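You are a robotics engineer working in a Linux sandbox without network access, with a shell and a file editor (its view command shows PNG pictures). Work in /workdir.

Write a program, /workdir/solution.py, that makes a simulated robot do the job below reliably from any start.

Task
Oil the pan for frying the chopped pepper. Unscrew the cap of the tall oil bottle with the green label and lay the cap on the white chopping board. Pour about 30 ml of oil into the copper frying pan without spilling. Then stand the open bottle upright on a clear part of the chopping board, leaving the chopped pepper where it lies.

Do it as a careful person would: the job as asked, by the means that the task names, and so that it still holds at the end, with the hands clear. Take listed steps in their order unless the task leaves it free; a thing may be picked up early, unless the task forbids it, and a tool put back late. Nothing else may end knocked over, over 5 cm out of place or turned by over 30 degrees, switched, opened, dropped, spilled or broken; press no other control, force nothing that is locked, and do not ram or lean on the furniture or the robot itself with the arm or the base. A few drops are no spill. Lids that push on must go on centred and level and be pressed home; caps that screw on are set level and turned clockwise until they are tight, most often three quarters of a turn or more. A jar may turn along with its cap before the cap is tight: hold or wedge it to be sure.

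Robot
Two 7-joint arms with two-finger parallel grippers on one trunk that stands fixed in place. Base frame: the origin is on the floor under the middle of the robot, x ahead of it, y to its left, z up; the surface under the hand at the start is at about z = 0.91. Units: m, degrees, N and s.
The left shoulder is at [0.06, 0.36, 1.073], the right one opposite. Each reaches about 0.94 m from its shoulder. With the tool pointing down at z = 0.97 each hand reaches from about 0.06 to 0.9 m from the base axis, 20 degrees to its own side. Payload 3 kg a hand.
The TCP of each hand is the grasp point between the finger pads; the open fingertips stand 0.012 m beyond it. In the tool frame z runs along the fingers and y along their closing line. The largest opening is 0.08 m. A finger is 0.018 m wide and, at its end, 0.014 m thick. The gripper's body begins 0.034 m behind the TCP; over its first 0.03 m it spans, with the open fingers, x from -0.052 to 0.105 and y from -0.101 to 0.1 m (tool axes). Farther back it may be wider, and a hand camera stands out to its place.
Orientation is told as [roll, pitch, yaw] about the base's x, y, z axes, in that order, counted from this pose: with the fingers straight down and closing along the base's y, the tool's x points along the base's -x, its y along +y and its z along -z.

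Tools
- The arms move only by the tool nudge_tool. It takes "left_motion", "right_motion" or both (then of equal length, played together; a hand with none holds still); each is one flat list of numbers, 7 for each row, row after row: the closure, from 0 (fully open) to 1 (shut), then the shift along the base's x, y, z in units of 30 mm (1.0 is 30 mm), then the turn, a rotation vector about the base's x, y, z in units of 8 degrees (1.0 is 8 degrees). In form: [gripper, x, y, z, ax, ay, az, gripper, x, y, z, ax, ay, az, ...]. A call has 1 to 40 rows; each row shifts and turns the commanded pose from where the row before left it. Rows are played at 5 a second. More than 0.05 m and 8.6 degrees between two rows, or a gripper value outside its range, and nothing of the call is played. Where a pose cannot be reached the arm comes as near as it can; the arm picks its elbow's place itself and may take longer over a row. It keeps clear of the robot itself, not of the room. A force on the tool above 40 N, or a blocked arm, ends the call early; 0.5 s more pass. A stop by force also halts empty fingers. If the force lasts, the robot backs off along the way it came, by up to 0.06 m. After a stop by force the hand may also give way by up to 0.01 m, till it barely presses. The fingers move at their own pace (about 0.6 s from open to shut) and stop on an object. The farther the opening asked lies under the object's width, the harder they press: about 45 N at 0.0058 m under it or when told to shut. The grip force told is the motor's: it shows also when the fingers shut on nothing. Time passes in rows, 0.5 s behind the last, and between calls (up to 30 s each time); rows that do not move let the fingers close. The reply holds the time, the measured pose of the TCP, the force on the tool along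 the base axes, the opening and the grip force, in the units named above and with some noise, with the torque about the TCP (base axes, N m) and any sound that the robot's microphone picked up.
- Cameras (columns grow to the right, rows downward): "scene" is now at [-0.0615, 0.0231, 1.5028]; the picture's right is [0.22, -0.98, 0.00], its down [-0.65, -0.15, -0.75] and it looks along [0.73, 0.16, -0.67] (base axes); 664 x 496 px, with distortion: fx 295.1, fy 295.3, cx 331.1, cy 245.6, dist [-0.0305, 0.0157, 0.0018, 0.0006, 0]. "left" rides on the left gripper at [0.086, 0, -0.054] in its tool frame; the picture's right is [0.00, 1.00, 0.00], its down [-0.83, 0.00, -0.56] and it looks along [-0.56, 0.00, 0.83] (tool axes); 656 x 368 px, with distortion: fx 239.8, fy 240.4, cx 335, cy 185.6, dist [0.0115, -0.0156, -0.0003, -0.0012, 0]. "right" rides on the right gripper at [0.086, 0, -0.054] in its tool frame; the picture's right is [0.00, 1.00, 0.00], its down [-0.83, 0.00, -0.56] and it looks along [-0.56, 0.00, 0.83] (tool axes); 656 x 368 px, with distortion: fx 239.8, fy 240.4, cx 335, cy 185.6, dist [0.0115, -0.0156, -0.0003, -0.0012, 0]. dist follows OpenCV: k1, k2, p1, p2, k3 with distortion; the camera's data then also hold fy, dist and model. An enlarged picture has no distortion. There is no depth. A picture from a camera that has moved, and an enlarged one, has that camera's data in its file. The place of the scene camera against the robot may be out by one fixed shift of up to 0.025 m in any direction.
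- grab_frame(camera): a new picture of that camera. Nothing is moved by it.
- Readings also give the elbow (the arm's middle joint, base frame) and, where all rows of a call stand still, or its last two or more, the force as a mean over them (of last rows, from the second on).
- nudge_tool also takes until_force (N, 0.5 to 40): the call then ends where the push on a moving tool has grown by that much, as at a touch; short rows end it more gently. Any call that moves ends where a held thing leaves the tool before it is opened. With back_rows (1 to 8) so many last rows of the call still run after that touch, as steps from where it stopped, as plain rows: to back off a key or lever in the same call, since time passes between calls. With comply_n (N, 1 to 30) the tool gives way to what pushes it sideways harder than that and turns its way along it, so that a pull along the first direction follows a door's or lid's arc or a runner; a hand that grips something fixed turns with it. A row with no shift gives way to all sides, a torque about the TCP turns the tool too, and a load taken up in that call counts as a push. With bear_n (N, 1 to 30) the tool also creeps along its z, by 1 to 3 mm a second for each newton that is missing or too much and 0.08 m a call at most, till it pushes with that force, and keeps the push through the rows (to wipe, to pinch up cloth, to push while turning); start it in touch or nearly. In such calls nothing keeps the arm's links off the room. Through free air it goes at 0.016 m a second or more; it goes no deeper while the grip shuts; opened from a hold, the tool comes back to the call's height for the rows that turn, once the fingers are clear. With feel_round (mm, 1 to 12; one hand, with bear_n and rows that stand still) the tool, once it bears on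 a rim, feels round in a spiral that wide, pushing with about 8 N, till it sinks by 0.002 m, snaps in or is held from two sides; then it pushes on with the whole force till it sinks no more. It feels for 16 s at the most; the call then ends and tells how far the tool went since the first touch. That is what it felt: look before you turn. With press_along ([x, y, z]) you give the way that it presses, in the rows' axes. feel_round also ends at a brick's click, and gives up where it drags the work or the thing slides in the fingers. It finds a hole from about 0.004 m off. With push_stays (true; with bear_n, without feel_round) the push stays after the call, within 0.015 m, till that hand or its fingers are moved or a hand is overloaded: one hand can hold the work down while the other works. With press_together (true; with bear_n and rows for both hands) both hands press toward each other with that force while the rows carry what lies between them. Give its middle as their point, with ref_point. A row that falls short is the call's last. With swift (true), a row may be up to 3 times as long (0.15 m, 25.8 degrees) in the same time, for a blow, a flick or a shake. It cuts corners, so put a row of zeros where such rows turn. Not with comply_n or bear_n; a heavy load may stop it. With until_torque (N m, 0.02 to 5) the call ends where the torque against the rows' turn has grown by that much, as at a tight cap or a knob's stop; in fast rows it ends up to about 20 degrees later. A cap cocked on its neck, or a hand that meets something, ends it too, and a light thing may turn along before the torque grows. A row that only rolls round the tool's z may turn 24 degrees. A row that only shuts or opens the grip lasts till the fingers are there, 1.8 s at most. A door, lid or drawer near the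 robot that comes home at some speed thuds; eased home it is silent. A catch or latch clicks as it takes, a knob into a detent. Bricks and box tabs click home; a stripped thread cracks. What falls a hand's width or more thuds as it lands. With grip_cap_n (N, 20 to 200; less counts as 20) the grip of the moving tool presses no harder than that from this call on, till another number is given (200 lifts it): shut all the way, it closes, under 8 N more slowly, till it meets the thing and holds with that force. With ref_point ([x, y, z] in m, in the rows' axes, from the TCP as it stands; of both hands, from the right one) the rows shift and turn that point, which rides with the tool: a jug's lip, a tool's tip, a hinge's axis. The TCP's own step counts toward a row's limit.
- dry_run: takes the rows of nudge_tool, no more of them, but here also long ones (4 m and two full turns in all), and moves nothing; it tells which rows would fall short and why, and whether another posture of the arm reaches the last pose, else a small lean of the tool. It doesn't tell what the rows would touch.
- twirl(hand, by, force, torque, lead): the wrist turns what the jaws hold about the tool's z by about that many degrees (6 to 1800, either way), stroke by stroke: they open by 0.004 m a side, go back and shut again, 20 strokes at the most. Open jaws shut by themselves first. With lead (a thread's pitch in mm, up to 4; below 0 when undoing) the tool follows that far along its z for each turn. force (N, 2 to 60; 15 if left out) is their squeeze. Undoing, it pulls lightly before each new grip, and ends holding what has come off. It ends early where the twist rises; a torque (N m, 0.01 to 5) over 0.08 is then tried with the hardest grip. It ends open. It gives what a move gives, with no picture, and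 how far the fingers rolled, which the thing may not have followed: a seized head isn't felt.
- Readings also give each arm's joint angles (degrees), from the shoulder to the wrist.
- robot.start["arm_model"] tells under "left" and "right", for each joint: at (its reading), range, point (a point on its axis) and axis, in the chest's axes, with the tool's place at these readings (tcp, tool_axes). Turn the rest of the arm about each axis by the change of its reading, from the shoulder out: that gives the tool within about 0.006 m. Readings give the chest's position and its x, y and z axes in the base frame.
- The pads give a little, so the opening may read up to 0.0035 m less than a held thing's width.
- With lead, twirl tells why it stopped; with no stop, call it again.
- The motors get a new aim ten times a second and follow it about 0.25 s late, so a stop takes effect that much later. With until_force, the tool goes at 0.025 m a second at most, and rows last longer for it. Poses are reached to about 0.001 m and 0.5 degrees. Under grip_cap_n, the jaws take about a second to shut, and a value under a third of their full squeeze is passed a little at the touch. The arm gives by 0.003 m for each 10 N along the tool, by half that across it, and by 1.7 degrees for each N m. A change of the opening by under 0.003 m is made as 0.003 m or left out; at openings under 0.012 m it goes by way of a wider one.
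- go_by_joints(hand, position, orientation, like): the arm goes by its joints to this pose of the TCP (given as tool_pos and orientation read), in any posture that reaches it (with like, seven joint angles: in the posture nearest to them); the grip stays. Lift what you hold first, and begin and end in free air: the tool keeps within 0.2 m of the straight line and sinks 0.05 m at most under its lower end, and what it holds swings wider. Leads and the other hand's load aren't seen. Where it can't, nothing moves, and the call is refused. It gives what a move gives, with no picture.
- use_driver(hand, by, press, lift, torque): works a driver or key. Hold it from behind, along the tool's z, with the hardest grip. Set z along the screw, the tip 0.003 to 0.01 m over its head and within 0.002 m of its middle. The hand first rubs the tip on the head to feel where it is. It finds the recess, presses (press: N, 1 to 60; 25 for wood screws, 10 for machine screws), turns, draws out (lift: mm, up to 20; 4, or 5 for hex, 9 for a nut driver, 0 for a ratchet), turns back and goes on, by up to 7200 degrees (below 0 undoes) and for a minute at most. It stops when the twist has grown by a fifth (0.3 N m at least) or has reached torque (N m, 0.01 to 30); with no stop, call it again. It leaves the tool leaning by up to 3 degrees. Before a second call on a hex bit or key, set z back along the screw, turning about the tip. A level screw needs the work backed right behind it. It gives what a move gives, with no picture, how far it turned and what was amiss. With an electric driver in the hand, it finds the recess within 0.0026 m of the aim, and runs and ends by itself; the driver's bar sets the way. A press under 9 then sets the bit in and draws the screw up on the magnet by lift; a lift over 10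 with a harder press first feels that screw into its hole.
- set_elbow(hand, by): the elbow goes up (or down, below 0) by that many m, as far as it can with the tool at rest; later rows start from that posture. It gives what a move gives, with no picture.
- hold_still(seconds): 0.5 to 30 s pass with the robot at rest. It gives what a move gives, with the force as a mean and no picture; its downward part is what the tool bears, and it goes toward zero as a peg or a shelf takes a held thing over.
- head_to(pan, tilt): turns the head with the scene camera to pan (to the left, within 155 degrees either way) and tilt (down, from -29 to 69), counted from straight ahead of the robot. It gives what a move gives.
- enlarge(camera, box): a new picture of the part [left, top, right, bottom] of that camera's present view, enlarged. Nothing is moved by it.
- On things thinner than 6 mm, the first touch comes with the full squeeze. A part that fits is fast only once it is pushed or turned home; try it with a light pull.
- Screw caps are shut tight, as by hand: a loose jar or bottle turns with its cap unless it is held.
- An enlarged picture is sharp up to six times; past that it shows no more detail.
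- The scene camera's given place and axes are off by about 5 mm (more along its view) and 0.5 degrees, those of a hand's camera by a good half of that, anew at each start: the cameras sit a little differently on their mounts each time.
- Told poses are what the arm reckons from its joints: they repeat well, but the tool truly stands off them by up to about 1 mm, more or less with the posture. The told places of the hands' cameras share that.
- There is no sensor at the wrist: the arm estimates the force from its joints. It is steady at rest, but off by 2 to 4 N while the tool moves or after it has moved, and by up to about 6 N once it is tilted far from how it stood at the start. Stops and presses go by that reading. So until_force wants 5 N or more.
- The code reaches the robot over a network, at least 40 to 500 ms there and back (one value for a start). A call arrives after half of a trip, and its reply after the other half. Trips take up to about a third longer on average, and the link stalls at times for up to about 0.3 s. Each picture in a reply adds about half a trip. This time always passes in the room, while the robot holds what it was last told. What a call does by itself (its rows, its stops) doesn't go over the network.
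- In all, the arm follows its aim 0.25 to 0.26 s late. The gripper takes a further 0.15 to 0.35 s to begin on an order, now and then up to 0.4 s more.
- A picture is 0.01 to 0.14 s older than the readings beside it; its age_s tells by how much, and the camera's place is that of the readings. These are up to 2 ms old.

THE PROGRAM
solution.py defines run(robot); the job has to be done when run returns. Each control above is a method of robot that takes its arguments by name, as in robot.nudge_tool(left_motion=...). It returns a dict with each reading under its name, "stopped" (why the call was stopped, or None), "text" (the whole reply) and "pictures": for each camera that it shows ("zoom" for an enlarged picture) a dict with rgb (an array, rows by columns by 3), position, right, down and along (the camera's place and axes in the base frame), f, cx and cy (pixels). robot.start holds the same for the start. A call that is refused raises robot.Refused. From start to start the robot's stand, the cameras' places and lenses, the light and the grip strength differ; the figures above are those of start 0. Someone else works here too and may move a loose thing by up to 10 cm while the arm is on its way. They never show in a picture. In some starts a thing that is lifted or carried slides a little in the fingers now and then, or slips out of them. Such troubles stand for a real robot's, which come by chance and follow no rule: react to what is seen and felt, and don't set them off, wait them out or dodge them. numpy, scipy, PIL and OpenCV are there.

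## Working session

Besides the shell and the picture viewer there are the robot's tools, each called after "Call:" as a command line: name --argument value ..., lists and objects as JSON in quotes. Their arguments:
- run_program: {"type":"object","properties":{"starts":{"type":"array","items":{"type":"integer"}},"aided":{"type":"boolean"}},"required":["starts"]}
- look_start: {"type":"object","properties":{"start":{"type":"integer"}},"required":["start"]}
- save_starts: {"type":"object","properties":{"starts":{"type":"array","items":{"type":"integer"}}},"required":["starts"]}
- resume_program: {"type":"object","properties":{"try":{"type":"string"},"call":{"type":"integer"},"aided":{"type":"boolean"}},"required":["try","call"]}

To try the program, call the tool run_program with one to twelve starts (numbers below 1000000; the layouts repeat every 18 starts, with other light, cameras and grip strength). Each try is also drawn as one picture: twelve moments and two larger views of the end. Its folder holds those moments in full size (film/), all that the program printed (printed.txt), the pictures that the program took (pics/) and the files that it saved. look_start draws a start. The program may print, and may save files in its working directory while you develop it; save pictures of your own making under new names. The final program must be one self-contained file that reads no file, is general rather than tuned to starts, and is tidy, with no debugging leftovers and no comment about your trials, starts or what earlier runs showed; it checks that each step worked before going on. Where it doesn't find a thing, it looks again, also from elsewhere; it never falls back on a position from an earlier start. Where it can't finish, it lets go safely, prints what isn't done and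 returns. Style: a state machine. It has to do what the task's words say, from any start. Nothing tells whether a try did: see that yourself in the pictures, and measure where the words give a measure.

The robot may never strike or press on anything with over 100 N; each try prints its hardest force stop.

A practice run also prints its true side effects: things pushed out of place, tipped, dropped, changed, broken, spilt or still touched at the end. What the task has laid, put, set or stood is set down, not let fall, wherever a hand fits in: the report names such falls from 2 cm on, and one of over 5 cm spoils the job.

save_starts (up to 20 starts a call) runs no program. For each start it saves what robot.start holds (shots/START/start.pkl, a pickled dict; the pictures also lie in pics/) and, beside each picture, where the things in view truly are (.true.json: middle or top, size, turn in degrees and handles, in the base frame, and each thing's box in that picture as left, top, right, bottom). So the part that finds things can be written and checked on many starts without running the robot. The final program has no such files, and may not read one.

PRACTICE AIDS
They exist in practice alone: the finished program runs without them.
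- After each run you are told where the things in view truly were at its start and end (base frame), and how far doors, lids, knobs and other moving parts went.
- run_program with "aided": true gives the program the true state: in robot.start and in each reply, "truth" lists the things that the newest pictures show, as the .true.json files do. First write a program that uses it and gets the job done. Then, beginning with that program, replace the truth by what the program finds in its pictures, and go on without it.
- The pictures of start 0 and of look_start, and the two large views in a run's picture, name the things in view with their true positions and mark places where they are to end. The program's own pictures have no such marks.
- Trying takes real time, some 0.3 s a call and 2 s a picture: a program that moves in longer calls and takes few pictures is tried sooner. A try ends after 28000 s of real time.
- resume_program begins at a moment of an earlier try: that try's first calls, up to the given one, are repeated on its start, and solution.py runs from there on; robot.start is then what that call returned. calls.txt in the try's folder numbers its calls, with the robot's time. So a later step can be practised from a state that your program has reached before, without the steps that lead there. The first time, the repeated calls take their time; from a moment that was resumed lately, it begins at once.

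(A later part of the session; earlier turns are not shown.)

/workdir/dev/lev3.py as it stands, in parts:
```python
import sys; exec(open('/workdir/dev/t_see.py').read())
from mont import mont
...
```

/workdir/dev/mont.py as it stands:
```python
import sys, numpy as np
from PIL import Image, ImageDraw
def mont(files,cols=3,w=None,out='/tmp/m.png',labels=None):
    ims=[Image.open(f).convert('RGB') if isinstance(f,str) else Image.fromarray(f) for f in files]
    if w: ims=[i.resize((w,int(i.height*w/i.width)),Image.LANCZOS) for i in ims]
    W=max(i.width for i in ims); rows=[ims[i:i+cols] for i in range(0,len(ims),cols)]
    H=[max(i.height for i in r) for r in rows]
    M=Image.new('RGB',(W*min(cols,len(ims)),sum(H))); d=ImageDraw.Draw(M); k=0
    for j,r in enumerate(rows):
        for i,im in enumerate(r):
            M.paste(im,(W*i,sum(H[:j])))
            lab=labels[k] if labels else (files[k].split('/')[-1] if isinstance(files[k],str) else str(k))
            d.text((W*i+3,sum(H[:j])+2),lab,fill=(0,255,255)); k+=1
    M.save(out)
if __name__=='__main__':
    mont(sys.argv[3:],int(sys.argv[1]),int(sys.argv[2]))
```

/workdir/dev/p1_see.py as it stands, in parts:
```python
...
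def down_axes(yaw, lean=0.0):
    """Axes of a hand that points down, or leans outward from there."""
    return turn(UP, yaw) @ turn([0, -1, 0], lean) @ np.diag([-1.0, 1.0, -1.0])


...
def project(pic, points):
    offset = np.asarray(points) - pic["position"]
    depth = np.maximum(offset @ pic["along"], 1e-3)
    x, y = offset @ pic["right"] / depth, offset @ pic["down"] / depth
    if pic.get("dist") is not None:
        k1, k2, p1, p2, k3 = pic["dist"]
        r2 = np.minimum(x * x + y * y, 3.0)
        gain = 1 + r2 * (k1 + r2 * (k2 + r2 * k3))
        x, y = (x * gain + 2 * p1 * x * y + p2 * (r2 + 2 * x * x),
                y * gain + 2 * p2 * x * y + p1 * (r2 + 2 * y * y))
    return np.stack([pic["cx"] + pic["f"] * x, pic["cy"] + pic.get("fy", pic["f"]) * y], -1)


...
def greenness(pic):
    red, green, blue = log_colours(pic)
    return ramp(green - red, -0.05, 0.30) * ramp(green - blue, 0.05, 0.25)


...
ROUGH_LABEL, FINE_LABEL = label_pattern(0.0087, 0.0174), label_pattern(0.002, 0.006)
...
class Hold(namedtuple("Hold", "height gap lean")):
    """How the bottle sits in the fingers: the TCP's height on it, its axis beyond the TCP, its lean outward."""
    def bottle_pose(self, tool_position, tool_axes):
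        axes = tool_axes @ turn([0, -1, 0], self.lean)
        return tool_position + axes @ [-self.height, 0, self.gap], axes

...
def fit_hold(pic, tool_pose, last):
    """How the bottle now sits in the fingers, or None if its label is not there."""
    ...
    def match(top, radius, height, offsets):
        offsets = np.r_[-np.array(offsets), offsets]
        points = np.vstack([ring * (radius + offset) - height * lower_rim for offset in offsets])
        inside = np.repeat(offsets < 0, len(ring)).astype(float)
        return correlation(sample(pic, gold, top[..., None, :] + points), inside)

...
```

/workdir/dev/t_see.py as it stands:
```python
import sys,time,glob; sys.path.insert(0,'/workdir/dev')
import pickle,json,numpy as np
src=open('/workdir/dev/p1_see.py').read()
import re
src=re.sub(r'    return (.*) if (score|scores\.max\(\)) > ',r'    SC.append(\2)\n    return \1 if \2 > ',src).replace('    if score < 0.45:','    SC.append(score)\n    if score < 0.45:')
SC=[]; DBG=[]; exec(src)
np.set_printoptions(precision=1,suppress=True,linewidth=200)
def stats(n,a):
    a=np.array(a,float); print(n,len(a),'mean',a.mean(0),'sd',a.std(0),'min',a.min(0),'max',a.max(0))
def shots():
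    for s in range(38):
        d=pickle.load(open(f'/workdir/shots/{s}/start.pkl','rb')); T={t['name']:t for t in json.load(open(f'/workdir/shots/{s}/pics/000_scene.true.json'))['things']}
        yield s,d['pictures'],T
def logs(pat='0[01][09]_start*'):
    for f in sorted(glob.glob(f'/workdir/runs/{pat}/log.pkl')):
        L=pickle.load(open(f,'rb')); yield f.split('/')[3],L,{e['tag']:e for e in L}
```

```bash
cd /workdir/dev; cat > t_hold.py <<'EOF'
import sys,os; exec(open('/workdir/dev/t_see.py').read())
from PIL import Image
np.set_printoptions(precision=3,suppress=True,linewidth=200)
def load(run,n,shift,cam='zoom'):
    b=f'/workdir/runs/{run}/pics/{n:03d}_{cam}'; j=json.load(open(b+'.json')); p={k:np.array(v) if isinstance(v,list) else v for k,v in j.items()}
    p['rgb']=np.array(Image.open(b+'.png').convert('RGB')); p['position']=p['position']+shift; return p
def holds(run):
    pose=None; shift=np.zeros(3)
    for l in open(f'/workdir/runs/{run}/trace.txt'):
        m=re.match(r'(\d+) \w+ [\d.]+ r (\[.*?\]) (\[.*?\])',l)
        if m: pose=(np.array(eval(m[2])),Rotation.from_euler('xyz',eval(m[3]),degrees=True).as_matrix()@down_axes(0))
        m=re.match(r'\s+(\d+) fit_camera_shift -> \(\[(.*?)\]',l)
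        if m: shift=shift+np.array(m[2].split(),float)
        m=re.match(r'\s+(\d+) fit_hold -> (\(.*\)|None) s([\d.]+)',l)
        if m: yield int(m[1]),pose,shift,eval(m[2]),float(m[3])
if __name__=='__main__':
  _cl=climb; S=[]
  def climb(*a):
    r=_cl(*a); S.append(r[1]); return r
  for run in sys.argv[1:]:
    last=Hold(.115,.005,0); H=[]; T=[]
    for n,pose,shift,old,sc in holds(run):
        try: pic=load(run,n,shift)
        except FileNotFoundError: continue
        S.clear(); t=time.time(); h=fit_hold(pic,pose,last); T.append(time.time()-t)
        tilt=np.degrees(np.arccos(pose[1][2,0]))
        H.append([*(h or [np.nan]*3),S[0],S[1]-S[0]])
        if h is None or (abs(np.subtract(h,last))>[.003,.004,2.5]).any():
            print(' ',run,n,f'tilt {tilt:.0f}',None if h is None else np.array(h),np.array(S),'old',old); last=h or last
    H=np.array(H); print(run,len(H),'min',H.min(0),'max',H.max(0),f'{np.mean(T):.2f}s')
EOF
python3 t_hold.py $(cd ../runs; ls -d 034_* 013_*)
```

```text
  013_start1 69 tilt 10 [ 0.247  0.005 32.052] [0.    0.381] old (0.117, 0.007, 0.058)
  013_start1 74 tilt 32 [ 0.199  0.022 13.131] [0.019 0.418] old (0.116, 0.007, 1.232)
  013_start1 76 tilt 43 [ 0.157  0.039 17.122] [0.402 0.422] old (0.116, 0.007, 0.793)
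  013_start1 82 tilt 64 [ 0.106  0.051 36.296] [0.475 0.413] old (0.116, 0.007, 1.433)
  013_start1 84 tilt 66 [ 0.099  0.053 45.687] [0.475 0.417] old (0.115, 0.007, 1.214)
  013_start1 88 tilt 70 [  0.121  -0.028 -36.923] [0.463 0.713] old (0.116, 0.008, 0.445)
  013_start1 90 tilt 72 [  0.118  -0.015 -28.438] [0.7   0.707] old (0.115, 0.007, 1.473)
  013_start1 92 tilt 73 [  0.113  -0.005 -18.734] [0.606 0.606] old (0.115, 0.007, 1.521)
  013_start1 96 tilt 76 [  0.115   0.008 -12.462] [0.555 0.556] old (0.115, 0.007, 1.7)
  013_start1 112 tilt 84 [ 0.115  0.008 -6.409] [0.546 0.546] old (0.114, 0.007, 1.711)
  013_start1 124 tilt 88 [ 0.115  0.008 -3.888] [0.558 0.558] old (0.114, 0.007, 2.085)
  013_start1 161 tilt 0 [ 0.055  0.029 -3.781] [0.385 0.385] old (0.117, 0.006, 0.143)
  013_start1 169 tilt 0 None [0.027 0.012] old (0.116, 0.005, 0.307)
  013_start1 171 tilt 0 None [0.    0.021] old (0.116, 0.004, 0.317)
  013_start1 175 tilt 0 None [0.065 0.047] old (0.116, 0.005, 0.281)
  013_start1 177 tilt 0 None [0. 0.] old (0.115, 0.005, 0.413)
  013_start1 191 tilt 1 None [0.    0.257] old (0.116, 0.005, 0.677)
013_start1 23 min [   nan    nan    nan  0.    -0.062] max [  nan   nan   nan 0.7   0.398] 0.07s
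  013_start13 62 tilt 0 None [0. 0.] old (0.117, 0.006, -0.055)
  013_start13 64 tilt 0 None [0.025 0.073] old (0.117, 0.007, 0.012)
  013_start13 66 tilt 0 None [0.03  0.033] old (0.116, 0.006, -0.12)
  013_start13 71 tilt 20 [ 0.234  0.024 23.704] [0.    0.415] old (0.117, 0.007, 0.217)
  013_start13 78 tilt 54 [  0.129  -0.047 -54.296] [0.021 0.751] old (0.116, 0.007, 1.19)
  013_start13 84 tilt 66 [ 0.101  0.05  44.685] [0.426 0.482] old (0.121, 0.007, 0.961)
  013_start13 86 tilt 68 [  0.12   -0.03  -35.541] [0.47  0.736] old (0.12, 0.007, 0.929)
  013_start13 88 tilt 70 [  0.118  -0.016 -26.625] [0.712 0.72 ] old (0.121, 0.008, 0.922)
  013_start13 92 tilt 74 [  0.112  -0.006 -18.3  ] [0.62  0.616] old (0.12, 0.008, 1.048)
  013_start13 94 tilt 75 [ 0.121  0.008 -9.974] [0.566 0.566] old (0.12, 0.008, 1.091)
  013_start13 108 tilt 83 [ 0.12   0.007 -6.89 ] [0.578 0.578] old (0.12, 0.008, 1.151)
  013_start13 120 tilt 87 [ 0.12   0.007 -4.148] [0.579 0.578] old (0.12, 0.007, 1.08)
  013_start13 171 tilt 0 None [-0.023  0.045] old (0.121, 0.005, -0.108)
  013_start13 173 tilt 0 None [ 0.    -0.062] old (0.12, 0.005, -0.045)
  013_start13 177 tilt 0 None [0.    0.026] old (0.12, 0.005, 0.049)
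  013_start13 179 tilt 0 None [0. 0.] old (0.12, 0.005, 0.034)
013_start13 23 min [   nan    nan    nan -0.023 -0.062] max [  nan   nan   nan 0.712 0.729] 0.07s
  013_start15 34 tilt 0 None [0. 0.] old (0.116, 0.003, -0.762)
  013_start15 36 tilt 1 [ 0.112 -0.019 46.537] [0.    0.422] old (0.116, 0.003, -0.695)
  013_start15 82 tilt 10 None [0.204 0.266] old (0.116, 0.005, -0.791)
  013_start15 84 tilt 21 None [0.157 0.291] old (0.116, 0.005, -0.737)
  013_start15 87 tilt 33 None [0.055 0.289] old (0.116, 0.005, -0.187)
  013_start15 89 tilt 44 [ 0.228  0.019 -1.826] [0.193 0.408] old (0.116, 0.005, 0.701)
  013_start15 91 tilt 54 [  0.207   0.013 -10.103] [0.426 0.426] old (0.116, 0.005, -0.219)
  013_start15 94 tilt 65 [ 0.132  0.07  23.41 ] [0.496 0.43 ] old (0.116, 0.004, 0.737)
  013_start15 97 tilt 67 [ 0.104  0.054 29.205] [0.471 0.433] old (0.116, 0.004, 0.798)
  013_start15 99 tilt 69 [ 0.105  0.05  31.413] [0.475 0.412] old (0.116, 0.005, 0.868)
  013_start15 103 tilt 73 [ 0.105  0.047 34.299] [0.475 0.432] old (0.116, 0.005, -0.104)
  013_start15 105 tilt 74 [  0.12   -0.031 -42.078] [0.469 0.747] old (0.116, 0.004, 1.003)
  013_start15 107 tilt 76 [  0.119  -0.019 -32.564] [0.718 0.718] old (0.116, 0.004, 1.027)
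  013_start15 111 tilt 79 [  0.111  -0.008 -24.181] [0.34  0.663] old (0.116, 0.005, 0.001)
  013_start15 113 tilt 80 [  0.116   0.005 -15.594] [0.566 0.567] old (0.116, 0.004, 0.933)
  013_start15 121 tilt 84 [  0.116   0.003 -12.313] [0.551 0.552] old (0.116, 0.005, -0.261)
  013_start15 127 tilt 86 [ 0.117  0.005 -9.785] [0.539 0.541] old (0.116, 0.005, -0.117)
  013_start15 145 tilt 91 [ 0.116  0.005 -6.329] [0.529 0.527] old (0.116, 0.005, 0.429)
  013_start15 158 tilt 33 [ 0.086  0.019 56.328] [0.211 0.517] old (0.116, 0.005, -0.256)
  013_start15 160 tilt 20 None [0.184 0.279] old (0.116, 0.005, -0.631)
  013_start15 162 tilt 10 None [0.187 0.331] old (0.115, 0.005, -0.697)
  013_start15 164 tilt 0 None [0.323 0.321] old (0.115, 0.005, -0.718)
  013_start15 166 tilt 1 None [0.013 0.292] old (0.115, 0.005, -0.803)
  013_start15 168 tilt 1 None [0.022 0.279] old (0.115, 0.004, -0.838)
  013_start15 170 tilt 1 None [-0.029  0.027] old (0.115, 0.004, -0.729)
  013_start15 174 tilt 1 None [0.    0.001] old (0.115, 0.003, -0.387)
  013_start15 176 tilt 0 None [ 0.    -0.023] old (0.115, 0.002, -0.333)
  013_start15 190 tilt 0 [  0.151   0.037 -15.712] [-0.058  0.392] old (0.114, 0.003, -0.465)
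  013_start15 192 tilt 1 [0.174 0.033 0.535] [0.242 0.497] old (0.113, 0.003, -0.107)
  013_start15 194 tilt 0 [ 0.149  0.103 48.907] [0.41  0.445] old (0.114, 0.003, -0.372)
  013_start15 196 tilt 0 [ 0.205  0.105 46.376] [0.412 0.268] old (0.113, 0.004, -0.275)
  013_start15 201 tilt 0 [ 0.256  0.094 48.767] [0.431 0.236] old (0.114, 0.004, -0.416)
013_start15 37 min [   nan    nan    nan -0.058 -0.195] max [  nan   nan   nan 0.809 0.45 ] 0.08s
  013_start16 30 tilt 0 None [0. 0.] old (0.115, 0.005, -0.262)
  013_start16 32 tilt nan [ 0.094 -0.03  -1.296] [0.67  0.683] old (0.115, 0.005, -0.224)
  013_start16 78 tilt 11 None [0.254 0.236] old (0.117, 0.005, -0.828)
  013_start16 80 tilt 21 None [0.155 0.249] old (0.117, 0.005, -0.799)
  013_start16 85 tilt 44 [ 0.215  0.022 -2.175] [0.249 0.418] old (0.121, 0.005, -2.388)
  013_start16 87 tilt 57 [  0.181   0.014 -12.87 ] [0.425 0.42 ] old (0.12, 0.005, -2.898)
  013_start16 90 tilt 68 [ 0.11   0.054 25.362] [0.478 0.424] old (0.12, 0.006, -3.014)
  013_start16 93 tilt 70 [ 0.11   0.052 30.186] [0.477 0.417] old (0.12, 0.006, -2.766)
  013_start16 95 tilt 72 [ 0.11   0.049 34.113] [0.469 0.428] old (0.12, 0.006, -2.759)
  013_start16 103 tilt 79 [  0.116  -0.009 -24.93 ] [0.407 0.672] old (0.12, 0.005, -2.539)
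  013_start16 107 tilt 82 [  0.122   0.006 -16.439] [0.596 0.596] old (0.12, 0.006, -2.523)
  013_start16 113 tilt 85 [  0.12    0.005 -13.576] [0.578 0.578] old (0.119, 0.005, -2.476)
  013_start16 131 tilt 92 [ 0.119  0.006 -9.442] [0.568 0.568] old (0.119, 0.006, -2.408)
  013_start16 152 tilt 72 [ 0.118  0.015 18.009] [0.561 0.561] old (0.121, 0.005, -2.826)
  013_start16 154 tilt 63 [ 0.118  0.013 27.626] [0.565 0.565] old (0.121, 0.005, -2.938)
  013_start16 156 tilt 50 [ 0.102  0.018 41.978] [0.293 0.557] old (0.121, 0.006, -2.38)
  013_start16 158 tilt 36 [ 0.086  0.022 55.229] [0.29 0.56] old (0.121, 0.005, -3.28)
  013_start16 160 tilt 23 [ 0.084  0.023 69.926] [0.393 0.392] old (0.121, 0.006, -3.626)
  013_start16 182 tilt 3 [  0.133   0.036 -57.569] [0.    0.497] old (0.119, 0.003, -3.174)
  013_start16 184 tilt 3 [  0.148   0.01  -56.311] [0.355 0.465] old (0.119, 0.003, -3.243)
  013_start16 186 tilt 3 [  0.164  -0.019 -55.195] [0.435 0.388] old (0.12, 0.003, -3.266)
  013_start16 188 tilt 3 [ 0.183  0.034 -2.845] [0.373 0.505] old (0.12, 0.003, -3.275)
  013_start16 190 tilt 3 [0.198 0.007 1.746] [0.455 0.458] old (0.12, 0.003, -3.262)
  013_start16 197 tilt 3 None [-0.068  0.276] old (0.12, 0.003, -3.347)
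013_start16 33 min [   nan    nan    nan -0.068 -0.268] max [  nan   nan   nan 0.686 0.497] 0.07s
  013_start3 28 tilt 0 [ 0.134  0.004 -0.355] [0.468 0.768] old (0.117, 0.005, -0.247)
  013_start3 78 tilt 11 None [0.023 0.133] old (0.116, 0.007, -0.489)
  013_start3 80 tilt 20 None [-0.     0.243] old (0.116, 0.007, -0.418)
  013_start3 83 tilt 32 [ 0.222 -0.007  0.017] [-0.     0.376] old (0.116, 0.007, 0.078)
  013_start3 85 tilt 44 [ 0.206  0.001 -6.907] [0.405 0.423] old (0.116, 0.006, 0.36)
  013_start3 87 tilt 55 [ 0.173  0.024 -2.844] [0.424 0.431] old (0.116, 0.007, 0.539)
  013_start3 90 tilt 64 [ 0.112  0.043 21.5  ] [0.472 0.432] old (0.115, 0.007, -0.154)
  013_start3 93 tilt 66 [ 0.103  0.051 34.983] [0.483 0.424] old (0.115, 0.006, 0.793)
  013_start3 95 tilt 68 [ 0.102  0.052 42.458] [0.48  0.418] old (0.115, 0.006, 0.915)
  013_start3 101 tilt 74 [  0.118  -0.018 -30.278] [0.46  0.724] old (0.114, 0.006, -0.032)
  013_start3 103 tilt 76 [  0.113  -0.006 -20.543] [0.613 0.613] old (0.114, 0.006, 1.009)
  013_start3 107 tilt 78 [  0.116   0.006 -13.137] [0.543 0.541] old (0.114, 0.006, -0.097)
  013_start3 131 tilt 89 [ 0.114  0.007 -6.942] [0.513 0.513] old (0.114, 0.006, -0.059)
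  013_start3 141 tilt 90 [ 0.114  0.006 -3.048] [0.532 0.532] old (0.114, 0.006, -0.047)
  013_start3 150 tilt 83 [ 0.115 -0.003  5.615] [0.526 0.526] old (0.115, 0.006, -2.326)
  013_start3 171 tilt 91 [  0.115   0.005 -10.24 ] [0.562 0.561] old (0.115, 0.005, -2.407)
  013_start3 186 tilt 73 [ 0.113  0.016 14.005] [0.575 0.575] old (0.115, 0.006, -2.539)
  013_start3 188 tilt 62 [ 0.112  0.019 25.173] [0.585 0.585] old (0.116, 0.006, -2.205)
  013_start3 190 tilt 49 [ 0.098  0.025 39.086] [0.293 0.579] old (0.117, 0.006, -2.256)
  013_start3 192 tilt 36 [ 0.082  0.028 52.603] [0.395 0.583] old (0.117, 0.007, -2.471)
  013_start3 194 tilt 22 [  0.089  -0.011 -23.576] [0.294 0.415] old (0.117, 0.007, -2.942)
  013_start3 196 tilt 13 [  0.084  -0.006 -13.238] [0.426 0.426] old (0.117, 0.007, -3.124)
  013_start3 206 tilt 3 None [0.    0.002] old (0.117, 0.005, -3.02)
  013_start3 220 tilt 3 [  0.177   0.008 -59.021] [0.    0.466] old (0.117, 0.005, -2.837)
  013_start3 222 tilt 3 [  0.179   0.027 -40.761] [0.346 0.399] old (0.117, 0.005, -2.747)
  013_start3 224 tilt 3 [ 0.168  0.053 -1.64 ] [0.361 0.522] old (0.117, 0.005, -2.811)
  013_start3 226 tilt 3 [0.196 0.016 0.534] [0.255 0.455] old (0.116, 0.005, -2.736)
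  013_start3 228 tilt 3 [ 0.229 -0.017  4.881] [0.238 0.451] old (0.116, 0.005, -2.746)
  013_start3 230 tilt 3 None [0.24  0.258] old (0.116, 0.006, -2.894)
  013_start3 233 tilt 3 None [-0.023  0.278] old (0.116, 0.006, -2.737)
  013_start3 235 tilt 3 None [0.    0.275] old (0.117, 0.006, -2.778)
013_start3 40 min [   nan    nan    nan -0.023 -0.062] max [  nan   nan   nan 0.613 0.466] 0.08s
  013_start5 30 tilt 0 None [0. 0.] old (0.116, 0.005, 0.013)
  013_start5 32 tilt 0 [ 0.1   -0.015 20.899] [0.436 0.411] old (0.116, 0.004, -0.133)
  013_start5 34 tilt 0 [ 0.093 -0.027 -0.91 ] [0.639 0.649] old (0.116, 0.005, -0.159)
  013_start5 111 tilt 32 None [0.027 0.277] old (0.121, 0.006, 0.584)
  013_start5 113 tilt 43 None [0.01  0.265] old (0.122, 0.005, 0.077)
  013_start5 115 tilt 55 [0.244 0.047 3.317] [0.022 0.405] old (0.121, 0.006, 0.698)
  013_start5 118 tilt 64 [0.189 0.055 8.461] [0.432 0.416] old (0.121, 0.007, 0.876)
  013_start5 123 tilt 68 [ 0.109  0.059 28.223] [0.468 0.423] old (0.121, 0.007, 1.018)
  013_start5 125 tilt 70 [ 0.106  0.058 33.32 ] [0.469 0.411] old (0.121, 0.007, 1.096)
  013_start5 129 tilt 74 [ 0.103  0.056 37.339] [0.475 0.424] old (0.12, 0.007, 1.173)
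  013_start5 131 tilt 76 [  0.125  -0.033 -42.86 ] [0.464 0.717] old (0.121, 0.007, 1.145)
  013_start5 133 tilt 77 [  0.123  -0.018 -34.253] [0.692 0.693] old (0.12, 0.007, 1.293)
  013_start5 135 tilt 78 [  0.118  -0.007 -22.497] [0.632 0.632] old (0.12, 0.008, 1.095)
  013_start5 139 tilt 80 [  0.121   0.009 -15.964] [0.553 0.555] old (0.12, 0.008, 1.373)
  013_start5 159 tilt 88 [ 0.12   0.008 -8.404] [0.518 0.518] old (0.119, 0.008, 1.586)
  013_start5 171 tilt 92 [ 0.12   0.007 -5.301] [0.514 0.514] old (0.119, 0.009, 0.608)
  013_start5 186 tilt 69 [ 0.117  0.017 20.626] [0.508 0.508] old (0.121, 0.008, 1.033)
  013_start5 188 tilt 59 [ 0.116  0.016 31.252] [0.512 0.512] old (0.121, 0.007, 0.725)
  013_start5 190 tilt 46 [ 0.099  0.018 46.539] [0.335 0.509] old (0.122, 0.005, 0.391)
  013_start5 192 tilt 32 None [0.32  0.307] old (0.122, 0.005, 0.787)
  013_start5 194 tilt 20 None [0.232 0.346] old (0.121, 0.005, -0.07)
  013_start5 196 tilt 10 None [0.268 0.346] old (0.121, 0.005, -0.22)
  013_start5 208 tilt 0 None [0.    0.017] old (0.119, 0.003, -0.007)
  013_start5 224 tilt 0 [  0.183   0.038 -13.385] [-0.094  0.369] old (0.12, 0.003, 1.029)
  013_start5 226 tilt 1 [0.187 0.034 1.638] [0.501 0.501] old (0.12, 0.003, 0.903)
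  013_start5 228 tilt 1 [0.214 0.012 7.614] [0.227 0.46 ] old (0.119, 0.003, 0.652)
  013_start5 230 tilt 1 None [0.215 0.276] old (0.12, 0.003, 0.475)
013_start5 34 min [   nan    nan    nan -0.094 -0.058] max [  nan   nan   nan 0.692 0.463] 0.08s
  034_start20 30 tilt 0 None [0. 0.] old (0.116, 0.005, 0.241)
  034_start20 32 tilt 0 [ 0.096 -0.005 33.517] [0.42  0.419] old (0.116, 0.005, 0.139)
  034_start20 34 tilt 0 [ 0.093 -0.029  0.042] [0.42  0.637] old (0.117, 0.005, 0.13)
  034_start20 83 tilt 10 None [0.052 0.278] old (0.117, 0.007, -0.067)
  034_start20 85 tilt 20 [ 0.247  0.016 12.9  ] [0.041 0.387] old (0.117, 0.007, -0.293)
  034_start20 88 tilt 32 [ 0.228  0.035 10.353] [0.406 0.406] old (0.117, 0.006, 0.865)
  034_start20 90 tilt 44 [0.2   0.027 0.605] [0.415 0.401] old (0.117, 0.007, -0.156)
  034_start20 92 tilt 55 [0.167 0.038 1.842] [0.404 0.425] old (0.117, 0.008, -0.103)
  034_start20 95 tilt 65 [ 0.106  0.051 27.815] [0.466 0.42 ] old (0.116, 0.007, 0.261)
  034_start20 101 tilt 69 [ 0.093  0.057 48.533] [0.469 0.427] old (0.115, 0.006, 1.583)
  034_start20 103 tilt 71 [  0.119  -0.03  -40.21 ] [0.463 0.699] old (0.116, 0.006, 1.716)
  034_start20 105 tilt 73 [  0.118  -0.015 -29.26 ] [0.686 0.686] old (0.116, 0.007, 0.51)
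  034_start20 109 tilt 76 [  0.113  -0.007 -19.575] [0.599 0.597] old (0.116, 0.008, 0.611)
  034_start20 111 tilt 78 [  0.117   0.008 -12.046] [0.533 0.533] old (0.115, 0.007, 0.736)
  034_start20 141 tilt 88 [ 0.116  0.008 -3.594] [0.479 0.479] old (0.115, 0.007, 0.979)
  034_start20 202 tilt 0 None [0.   0.03] old (0.116, 0.004, 0.5)
  034_start20 204 tilt 0 None [ 0. -0.] old (0.116, 0.003, 0.921)
  034_start20 206 tilt 0 [  0.148   0.025 -61.312] [0.    0.438] old (0.115, 0.004, 0.734)
  034_start20 208 tilt 0 [  0.15    0.038 -39.21 ] [0.338 0.399] old (0.116, 0.003, 0.168)
  034_start20 210 tilt 0 [0.143 0.055 0.061] [0.226 0.592] old (0.116, 0.004, 0.323)
  034_start20 221 tilt 0 None [0.    0.233] old (0.115, 0.005, 0.428)
034_start20 34 min [   nan    nan    nan  0.    -0.045] max [  nan   nan   nan 0.686 0.438] 0.07s
  034_start21 30 tilt 0 None [0. 0.] old (0.114, 0.005, 0.046)
  034_start21 32 tilt 0 [ 0.091 -0.018 -0.049] [0.617 0.617] old (0.114, 0.004, 0.047)
  034_start21 34 tilt 0 [ 0.084 -0.006  0.165] [0.671 0.671] old (0.114, 0.005, -0.005)
  034_start21 76 tilt 0 None [0. 0.] old (0.114, 0.007, -0.239)
  034_start21 78 tilt 0 None [0.003 0.022] old (0.114, 0.007, -0.332)
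  034_start21 93 tilt 65 [ 0.123  0.012 -5.712] [0.397 0.396] old (0.113, 0.004, 1.406)
  034_start21 95 tilt 65 [ 0.126  0.011 -1.996] [0.404 0.404] old (0.113, 0.004, 1.465)
  034_start21 97 tilt 67 [0.125 0.011 4.104] [0.411 0.402] old (0.113, 0.004, 1.627)
  034_start21 101 tilt 71 [0.119 0.015 4.449] [0.405 0.417] old (0.113, 0.004, 1.784)
  034_start21 103 tilt 73 [  0.116  -0.017 -28.67 ] [0.407 0.604] old (0.113, 0.004, 1.793)
  034_start21 105 tilt 75 [  0.109  -0.007 -19.834] [0.215 0.524] old (0.113, 0.005, 0.765)
  034_start21 109 tilt 78 [  0.113   0.004 -11.068] [0.459 0.459] old (0.113, 0.004, 0.808)
  034_start21 121 tilt 83 [ 0.113  0.004 -7.735] [0.432 0.432] old (0.113, 0.003, 0.802)
  034_start21 137 tilt 88 [ 0.112  0.005 -5.104] [0.414 0.414] old (0.113, 0.004, 1.327)
  034_start21 165 tilt 92 [ 0.112  0.004 -1.674] [0.42 0.42] old (0.112, 0.004, 0.494)
  034_start21 180 tilt 20 None [0.235 0.271] old (0.113, 0.005, 0.208)
  034_start21 182 tilt 10 None [0.244 0.275] old (0.114, 0.007, -0.181)
  034_start21 184 tilt nan None [0.241 0.249] old (0.114, 0.007, -0.188)
  034_start21 186 tilt 0 None [-0.049  0.219] old (0.114, 0.007, -0.175)
  034_start21 188 tilt 0 None [-0.009  0.246] old (0.114, 0.006, -0.016)
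  034_start21 192 tilt 0 None [0.    0.015] old (0.114, 0.004, -0.225)
  034_start21 194 tilt 0 None [0.    0.008] old (0.114, 0.003, -0.207)
  034_start21 196 tilt 0 None [0.   0.01] old (0.114, 0.003, -0.769)
  034_start21 200 tilt 0 None [0.    0.016] old (0.114, 0.003, -0.106)
  034_start21 216 tilt 0 None [0.043 0.197] old (0.113, 0.004, 0.472)
034_start21 35 min [   nan    nan    nan -0.049 -0.01 ] max [  nan   nan   nan 0.671 0.309] 0.07s
  034_start22 65 tilt nan None [0. 0.] old (0.114, 0.005, -0.123)
  034_start22 67 tilt 0 None [0.024 0.063] old (0.114, 0.006, 0.084)
  034_start22 69 tilt 0 None [0.    0.028] old (0.114, 0.005, -0.067)
  034_start22 74 tilt 20 [ 0.233  0.019 22.414] [0.    0.411] old (0.115, 0.005, -0.008)
  034_start22 81 tilt 55 [ 0.135  0.017 -5.371] [-0.005  0.427] old (0.116, 0.004, 0.081)
  034_start22 84 tilt 65 [ 0.128  0.013 -1.273] [0.416 0.413] old (0.116, 0.003, 1.041)
  034_start22 86 tilt 65 [0.126 0.008 5.181] [0.424 0.428] old (0.116, 0.003, 1.238)
  034_start22 94 tilt 73 [  0.112  -0.01  -16.764] [0.414 0.601] old (0.116, 0.004, -0.087)
  034_start22 98 tilt 76 [ 0.115  0.003 -9.842] [0.56 0.56] old (0.116, 0.003, 1.298)
  034_start22 110 tilt 83 [ 0.116  0.003 -7.076] [0.559 0.559] old (0.116, 0.004, 0.008)
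  034_start22 116 tilt 84 [ 0.115  0.003 -4.539] [0.559 0.559] old (0.116, 0.004, 0.031)
  034_start22 146 tilt 91 [ 0.115  0.004 -1.831] [0.578 0.578] old (0.116, 0.004, 0.463)
  034_start22 167 tilt 70 [ 0.114  0.007 21.298] [0.59 0.59] old (0.116, 0.003, 1.173)
  034_start22 169 tilt 60 [ 0.112  0.01  31.415] [0.595 0.595] old (0.115, 0.003, 1.168)
  034_start22 171 tilt 47 [ 0.098  0.014 44.616] [0.363 0.594] old (0.115, 0.003, 0.81)
  034_start22 173 tilt 33 [ 0.083  0.016 57.967] [0.368 0.594] old (0.115, 0.003, 0.287)
  034_start22 175 tilt 21 [  0.077  -0.015 -24.247] [0.292 0.426] old (0.115, 0.005, 0.021)
  034_start22 177 tilt 10 [  0.071  -0.009 -14.263] [0.427 0.427] old (0.114, 0.005, -0.233)
  034_start22 179 tilt 0 [ 0.063 -0.005 -6.753] [0.423 0.423] old (0.114, 0.006, -0.034)
  034_start22 183 tilt 0 None [0.047 0.328] old (0.114, 0.005, -0.077)
  034_start22 185 tilt 0 None [0.068 0.059] old (0.115, 0.004, 0.008)
  034_start22 187 tilt 0 None [0.034 0.07 ] old (0.114, 0.005, 0.017)
  034_start22 201 tilt 0 [  0.182   0.033 -33.852] [-0.004  0.384] old (0.114, 0.004, 0.113)
  034_start22 203 tilt 0 [0.158 0.054 2.481] [0.328 0.495] old (0.114, 0.003, -0.074)
  034_start22 205 tilt 0 [0.181 0.008 3.372] [0.323 0.487] old (0.113, 0.003, 0.327)
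  034_start22 207 tilt 0 [ 0.211 -0.011 17.48 ] [0.272 0.39 ] old (0.113, 0.003, 0.778)
  034_start22 209 tilt 0 [ 0.251 -0.029 26.321] [0.373 0.303] old (0.113, 0.003, 0.518)
  034_start22 211 tilt 0 [ 0.306 -0.056 29.22 ] [0.374 0.325] old (0.112, 0.002, 0.332)
  034_start22 216 tilt 0 [ 0.305 -0.014 38.984] [0.383 0.263] old (0.113, 0.003, 0.35)
034_start22 43 min [   nan    nan    nan -0.005 -0.12 ] max [  nan   nan   nan 0.595 0.432] 0.07s
  034_start23 36 tilt 0 [ 0.087 -0.011 -0.181] [0.728 0.731] old (0.117, 0.005, 0.172)
  034_start23 83 tilt 10 [ 0.237  0.04  30.784] [0.034 0.384] old (0.118, 0.006, 0.144)
  034_start23 88 tilt 32 [ 0.196  0.041 12.324] [-0.114  0.423] old (0.118, 0.008, 0.4)
  034_start23 90 tilt 43 [ 0.114  0.093 45.868] [0.495 0.429] old (0.119, 0.007, 0.372)
  034_start23 92 tilt 55 [ 0.1    0.072 40.608] [0.476 0.422] old (0.119, 0.01, 0.151)
  034_start23 99 tilt 67 [ 0.106  0.06  40.064] [0.427 0.425] old (0.118, 0.009, 1.137)
  034_start23 101 tilt 69 [  0.122  -0.03  -36.661] [0.466 0.741] old (0.118, 0.01, 0.171)
  034_start23 103 tilt 71 [  0.122  -0.017 -26.36 ] [0.718 0.718] old (0.118, 0.01, 0.392)
  034_start23 107 tilt 74 [  0.114  -0.006 -17.762] [0.331 0.658] old (0.117, 0.009, 1.609)
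  034_start23 109 tilt 76 [  0.118   0.009 -11.127] [0.57 0.57] old (0.117, 0.01, 0.305)
  034_start23 117 tilt 81 [ 0.117  0.008 -8.092] [0.547 0.547] old (0.117, 0.01, 0.742)
  034_start23 143 tilt 88 [ 0.117  0.011 -2.868] [0.509 0.509] old (0.117, 0.01, 0.897)
  034_start23 210 tilt 0 None [0.    0.033] old (0.116, 0.004, 0.488)
  034_start23 214 tilt 0 None [0.    0.018] old (0.116, 0.004, 0.5)
  034_start23 216 tilt 0 None [0. 0.] old (0.116, 0.004, 0.492)
  034_start23 218 tilt 0 [  0.154   0.009 -65.22 ] [0.    0.437] old (0.115, 0.004, 0.568)
  034_start23 220 tilt 0 [  0.145  -0.008 -45.731] [0.406 0.399] old (0.116, 0.004, 0.779)
034_start23 31 min [   nan    nan    nan -0.114 -0.066] max [  nan   nan   nan 0.728 0.536] 0.07s
  034_start24 30 tilt 0 None [0. 0.] old (0.116, 0.005, 0.056)
  034_start24 32 tilt 0 [ 0.094 -0.017 -0.08 ] [0.663 0.663] old (0.116, 0.005, 0.032)
  034_start24 34 tilt 0 [ 0.087 -0.007  0.501] [0.717 0.717] old (0.117, 0.005, 0.128)
  034_start24 76 tilt 0 None [0. 0.] old (0.116, 0.008, -0.119)
  034_start24 78 tilt 0 None [0.011 0.041] old (0.116, 0.008, -0.212)
  034_start24 95 tilt 66 [  0.12   -0.042 -55.697] [0.19  0.748] old (0.115, 0.009, 1.425)
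  034_start24 97 tilt 68 [  0.119  -0.037 -47.187] [0.73  0.422] old (0.115, 0.009, 0.507)
  034_start24 103 tilt 73 [  0.121  -0.011 -29.858] [0.707 0.707] old (0.115, 0.009, 1.777)
  034_start24 105 tilt 75 [  0.113   0.001 -19.963] [0.288 0.602] old (0.114, 0.009, 0.503)
  034_start24 109 tilt 78 [  0.115   0.009 -12.108] [0.525 0.528] old (0.114, 0.009, 0.384)
  034_start24 117 tilt 82 [ 0.115  0.009 -9.288] [0.497 0.496] old (0.114, 0.009, 1.164)
  034_start24 123 tilt 84 [ 0.114  0.01  -6.754] [0.486 0.486] old (0.114, 0.009, 0.908)
  034_start24 145 tilt 90 [ 0.113  0.01  -3.177] [0.476 0.476] old (0.113, 0.009, 1.297)
  034_start24 166 tilt 69 [ 0.111  0.012 22.505] [0.479 0.479] old (0.115, 0.009, 0.397)
  034_start24 168 tilt 60 [ 0.11   0.016 32.102] [0.488 0.486] old (0.115, 0.008, 1.473)
  034_start24 170 tilt 47 [ 0.094  0.017 45.374] [0.206 0.488] old (0.116, 0.008, 0.654)
  034_start24 172 tilt 33 None [0.208 0.33 ] old (0.117, 0.008, 0.351)
  034_start24 184 tilt 0 None [-0.007  0.085] old (0.116, 0.006, -0.041)
  034_start24 196 tilt 0 None [0.    0.006] old (0.115, 0.004, 0.043)
  034_start24 198 tilt 0 [  0.174   0.035 -55.396] [0.    0.442] old (0.115, 0.005, 0.003)
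  034_start24 200 tilt 0 [  0.176   0.023 -45.361] [0.349 0.397] old (0.115, 0.005, -0.002)
  034_start24 202 tilt 0 [  0.153   0.02  -25.144] [0.358 0.385] old (0.115, 0.005, 0.087)
  034_start24 204 tilt 0 [0.179 0.027 3.393] [0.196 0.493] old (0.115, 0.005, 0.079)
  034_start24 206 tilt 0 [ 0.209 -0.019  0.144] [0.244 0.475] old (0.114, 0.006, 0.081)
  034_start24 213 tilt 0 None [-0.048  0.196] old (0.114, 0.007, -0.052)
034_start24 35 min [   nan    nan    nan -0.048 -0.308] max [  nan   nan   nan 0.73  0.559] 0.07s
  034_start25 65 tilt 0 None [0. 0.] old (0.116, 0.005, -0.132)
  034_start25 67 tilt 0 None [0.026 0.072] old (0.115, 0.005, -0.323)
  034_start25 69 tilt 0 None [0.027 0.035] old (0.116, 0.005, -0.316)
  034_start25 74 tilt 20 [ 0.235  0.02  23.562] [0.    0.413] old (0.116, 0.005, -0.098)
  034_start25 81 tilt 55 [  0.127  -0.047 -55.058] [-0.01   0.754] old (0.117, 0.007, -0.039)
  034_start25 86 tilt 65 [  0.128  -0.042 -45.392] [0.409 0.426] old (0.117, 0.008, -0.209)
  034_start25 94 tilt 73 [  0.111  -0.007 -17.04 ] [0.623 0.626] old (0.116, 0.007, 1.137)
  034_start25 98 tilt 76 [  0.115   0.007 -10.328] [0.559 0.556] old (0.116, 0.007, 1.325)
  034_start25 110 tilt 83 [ 0.116  0.007 -6.517] [0.557 0.555] old (0.116, 0.008, 0.07)
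  034_start25 120 tilt 86 [ 0.116  0.007 -3.095] [0.557 0.557] old (0.116, 0.007, 1.267)
  034_start25 152 tilt 91 [ 0.115  0.008 -0.263] [0.584 0.584] old (0.115, 0.008, 0.833)
  034_start25 167 tilt 69 [ 0.114  0.01  22.19 ] [0.587 0.587] old (0.116, 0.007, 1.039)
  034_start25 169 tilt 60 [ 0.114  0.014 31.369] [0.586 0.586] old (0.117, 0.007, 1.243)
  034_start25 171 tilt 47 [ 0.099  0.017 44.312] [0.328 0.585] old (0.117, 0.007, -0.187)
  034_start25 173 tilt 33 [ 0.084  0.021 57.865] [0.268 0.587] old (0.117, 0.005, -0.023)
  034_start25 175 tilt 20 [  0.085  -0.014 -17.535] [0.265 0.404] old (0.116, 0.006, -0.045)
  034_start25 177 tilt 10 [  0.072  -0.009 -10.491] [0.406 0.406] old (0.116, 0.005, -0.219)
  034_start25 179 tilt 0 [ 0.067 -0.006 -6.737] [0.406 0.405] old (0.115, 0.005, -0.125)
  034_start25 183 tilt 0 None [0.065 0.309] old (0.115, 0.005, -0.054)
  034_start25 185 tilt 0 None [0.075 0.062] old (0.115, 0.005, 0.001)
  034_start25 187 tilt 0 None [-0.024  0.057] old (0.115, 0.005, -0.047)
  034_start25 189 tilt 0 None [-0.005 -0.055] old (0.114, 0.004, 0.019)
  034_start25 191 tilt 0 None [0.    0.029] old (0.114, 0.004, 0.152)
  034_start25 207 tilt 0 [ 0.204 -0.046  5.651] [0.219 0.447] old (0.115, 0.003, 0.859)
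  034_start25 209 tilt 0 None [0.184 0.309] old (0.114, 0.003, 0.825)
  034_start25 211 tilt 0 None [-0.024  0.312] old (0.114, 0.003, 0.589)
034_start25 40 min [   nan    nan    nan -0.024 -0.05 ] max [  nan   nan   nan 0.623 0.764] 0.07s
  034_start26 32 tilt 0 None [0. 0.] old (0.114, 0.004, -0.318)
  034_start26 34 tilt 0 [ 0.115 -0.035  0.25 ] [0.688 0.688] old (0.112, 0.005, -0.066)
  034_start26 67 tilt 0 [0.135 0.005 0.068] [0.756 0.756] old (0.113, 0.005, 0.015)
034_start26 5 min [   nan    nan    nan  0.    -0.012] max [  nan   nan   nan 0.758 0.   ] 0.08s
  034_start27 30 tilt 0 None [0. 0.] old (0.115, 0.005, -0.36)
  034_start27 32 tilt 0 [ 0.092 -0.018 -0.083] [0.413 0.669] old (0.115, 0.005, -0.356)
  034_start27 34 tilt 0 [ 0.085 -0.008  0.456] [0.733 0.733] old (0.115, 0.005, -0.322)
  034_start27 76 tilt 0 None [0. 0.] old (0.114, 0.006, -0.17)
  034_start27 78 tilt 0 None [0.015 0.032] old (0.114, 0.006, -0.184)
  034_start27 93 tilt 65 [ 0.107  0.047 24.838] [0.306 0.477] old (0.114, 0.004, 0.837)
  034_start27 95 tilt 65 [ 0.11   0.042 29.532] [0.47  0.424] old (0.114, 0.004, 0.853)
  034_start27 97 tilt 67 [ 0.099  0.047 43.982] [0.481 0.421] old (0.114, 0.004, 0.756)
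  034_start27 101 tilt 71 [  0.117  -0.031 -38.892] [0.466 0.731] old (0.114, 0.004, 0.912)
  034_start27 103 tilt 73 [  0.116  -0.019 -29.313] [0.717 0.717] old (0.114, 0.004, 1.034)
  034_start27 105 tilt 74 [  0.11   -0.009 -18.751] [0.609 0.609] old (0.114, 0.003, 0.989)
  034_start27 109 tilt 77 [  0.113   0.004 -11.631] [0.527 0.525] old (0.113, 0.003, 1.279)
  034_start27 121 tilt 83 [ 0.114  0.005 -9.127] [0.5 0.5] old (0.114, 0.004, -0.022)
  034_start27 139 tilt 88 [ 0.114  0.004 -4.532] [0.505 0.505] old (0.114, 0.004, -0.072)
  034_start27 186 tilt 5 None [-0.049  0.31 ] old (0.119, 0.005, -5.924)
  034_start27 198 tilt 5 None [0.    0.029] old (0.12, 0.003, -5.941)
  034_start27 200 tilt 5 None [-0.012  0.06 ] old (0.119, 0.004, -5.812)
  034_start27 202 tilt 5 None [0.019 0.014] old (0.119, 0.003, -5.75)
034_start27 29 min [   nan    nan    nan -0.049 -0.06 ] max [  nan   nan   nan 0.733 0.36 ] 0.08s/workdir/dev/t_hold.py:26: RuntimeWarning: invalid value encountered in arccos
  tilt=np.degrees(np.arccos(pose[1][2,0]))
```

```bash
cd /workdir/dev; python3 - <<'EOF'
import glob
for run in ('034_start26','034_start20'):
    z=sorted(glob.glob(f'/workdir/runs/{run}/pics/*_zoom.json')); c=[l.split()[0] for l in open(f'/workdir/runs/{run}/calls.txt') if 'enlarge' in l]
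    print(run,len(z),len(c),[f.split('/')[-1][:3] for f in z[:14]],c[:14])
EOF
```

```text
034_start26 31 31 ['004', '012', '013', '014', '017', '019', '021', '023', '027', '029', '032', '034', '036', '039'] ['4', '11', '12', '13', '15', '17', '19', '20', '23', '25', '28', '30', '32', '34']
034_start20 98 98 ['004', '010', '011', '012', '014', '017', '019', '020', '024', '027', '030', '032', '034', '037'] ['4', '9', '10', '11', '13', '15', '17', '18', '21', '23', '26', '28', '30', '32']
```

```bash
cd /workdir/dev; python3 - <<'EOF'
s=open('t_hold.py').read()
s=s.replace("    b=f'/workdir/runs/{run}/pics/{n:03d}_{cam}'; j=","    z=sorted(glob.glob(f'/workdir/runs/{run}/pics/*_zoom.json')); c=[int(l.split()[0]) for l in open(f'/workdir/runs/{run}/calls.txt') if 'enlarge' in l]\n    assert len(z)==len(c); b=z[c.index(n)][:-5]; j=")
s=s.replace("np.arccos(pose[1][2,0])","np.arccos(min(pose[1][2,0],1))")
open('t_hold.py','w').write(s)
EOF
python3 t_hold.py $(cd ../runs; ls -d 034_* 013_*) 2>&1 | head -50
```

```text
013_start1 68 min [ 0.114  0.005  0.     0.546 -0.003] max [0.118 0.009 2.094 0.756 0.003] 0.08s
  013_start13 81 tilt 64 [ 0.121  0.008 -0.117] [0.562 0.565] old (0.121, 0.007, 0.979)
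  013_start13 187 tilt 0 [0.125 0.005 0.039] [0.714 0.714] old (0.125, 0.005, -0.001)
013_start13 69 min [ 0.116  0.005 -0.38   0.562 -0.005] max [0.128 0.008 1.237 0.777 0.003] 0.07s
013_start15 69 min [ 0.113  0.002 -0.916  0.504 -0.   ] max [0.117 0.006 1.599 0.777 0.   ] 0.07s
  013_start16 85 tilt 44 [ 0.121  0.005 -2.412] [0.716 0.716] old (0.121, 0.005, -2.388)
013_start16 69 min [ 0.115  0.003 -3.67   0.558 -0.008] max [0.122 0.007 0.014 0.776 0.008] 0.07s
  013_start3 186 tilt 73 [ 0.116  0.005 -2.526] [0.568 0.568] old (0.115, 0.006, -2.539)
013_start3 85 min [ 0.114  0.004 -3.204  0.51  -0.003] max [0.117 0.007 1.111 0.772 0.004] 0.07s
  013_start5 99 tilt 0 [ 0.12   0.005 -0.055] [0.737 0.737] old (0.12, 0.005, -0.076)
  013_start5 163 tilt 89 [0.119 0.009 0.62 ] [0.509 0.506] old (0.119, 0.009, 0.612)
  013_start5 200 tilt 0 [ 0.12   0.005 -0.046] [0.738 0.738] old (0.12, 0.005, -0.044)
013_start5 75 min [ 0.116  0.002 -0.455  0.505 -0.004] max [0.122 0.009 1.429 0.768 0.001] 0.07s
034_start20 79 min [ 0.114  0.003 -0.447  0.468 -0.003] max [0.118 0.008 1.874 0.749 0.   ] 0.07s
  034_start21 141 tilt 89 [0.112 0.004 0.55 ] [0.412 0.412] old (0.112, 0.004, 0.576)
034_start21 78 min [ 0.112  0.003 -0.952  0.409 -0.01 ] max [0.115 0.008 1.804 0.696 0.011] 0.07s
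034_start22 76 min [ 0.112  0.003 -0.44   0.549 -0.004] max [0.116 0.006 1.789 0.768 0.   ] 0.07s
  034_start23 83 tilt 10 [0.119 0.006 0.171] [0.753 0.753] old (0.118, 0.006, 0.144)
  034_start23 105 tilt 73 [0.118 0.011 0.249] [0.54  0.541] old (0.118, 0.01, 0.261)
  034_start23 198 tilt 1 [ 0.118  0.006 -0.016] [0.751 0.751] old (0.118, 0.006, 0.021)
034_start23 85 min [ 0.116  0.003 -0.016  0.51  -0.001] max [0.119 0.011 2.081 0.772 0.004] 0.07s
  034_start24 95 tilt 66 [0.115 0.01  0.466] [0.524 0.524] old (0.115, 0.009, 1.425)
  034_start24 186 tilt 1 [ 0.116  0.005 -0.167] [0.742 0.742] old (0.116, 0.005, -0.16)
034_start24 75 min [ 0.113  0.004 -0.19   0.47  -0.003] max [0.117 0.01  2.212 0.759 0.003] 0.07s
034_start25 76 min [ 0.113  0.003 -0.345  0.552 -0.009] max [0.117 0.008 1.652 0.776 0.001] 0.07s
  034_start26 30 tilt 0 [ 0.133  0.005 -0.217] [0.514 0.758] old (0.114, 0.005, 0.306)
034_start26 17 min [ 0.114  0.005 -0.344  0.514 -0.   ] max [0.134 0.006 0.148 0.786 0.243] 0.07s
  034_start27 170 tilt 69 [ 0.119  0.003 -4.915] [0.562 0.562] old (0.119, 0.003, -4.901)
034_start27 77 min [ 0.113  0.003 -6.06   0.498 -0.005] max [0.121 0.007 1.274 0.769 0.011] 0.07s
```

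```bash
cd /workdir/dev; cat > t_lab.py <<'EOF'
exec(open('/workdir/dev/t_hold.py').read().split("if __name__")[0])
from mont import mont
ims=[]
for run,want in (('034_start21',141),('034_start20',141),('034_start21',30)):
    for n,pose,shift,old,sc in holds(run):
        if n>=want: break
    p=load(run,n,shift); foot,ax=Hold(*old).bottle_pose(*pose); g=greenness(p)
    px=project(p,foot+FINE_LABEL[0]@ax.T); im=p['rgb'].copy(); gi=np.dstack([(g*255).astype(np.uint8)]*3)
    for (x,y),k in list(zip(px,FINE_LABEL[1]))[::3]: cv2.circle(gi,(int(x),int(y)),0,(255,0,0) if k else (0,128,255),-1)
    c=px.mean(0).astype(int); sl=np.s_[max(c[1]-130,0):c[1]+130,max(c[0]-150,0):c[0]+150]
    ims+=[im[sl],gi[sl]]
mont(ims,4,320,'/tmp/m.png')
EOF
python3 t_lab.py
```

```text
(no output)
```

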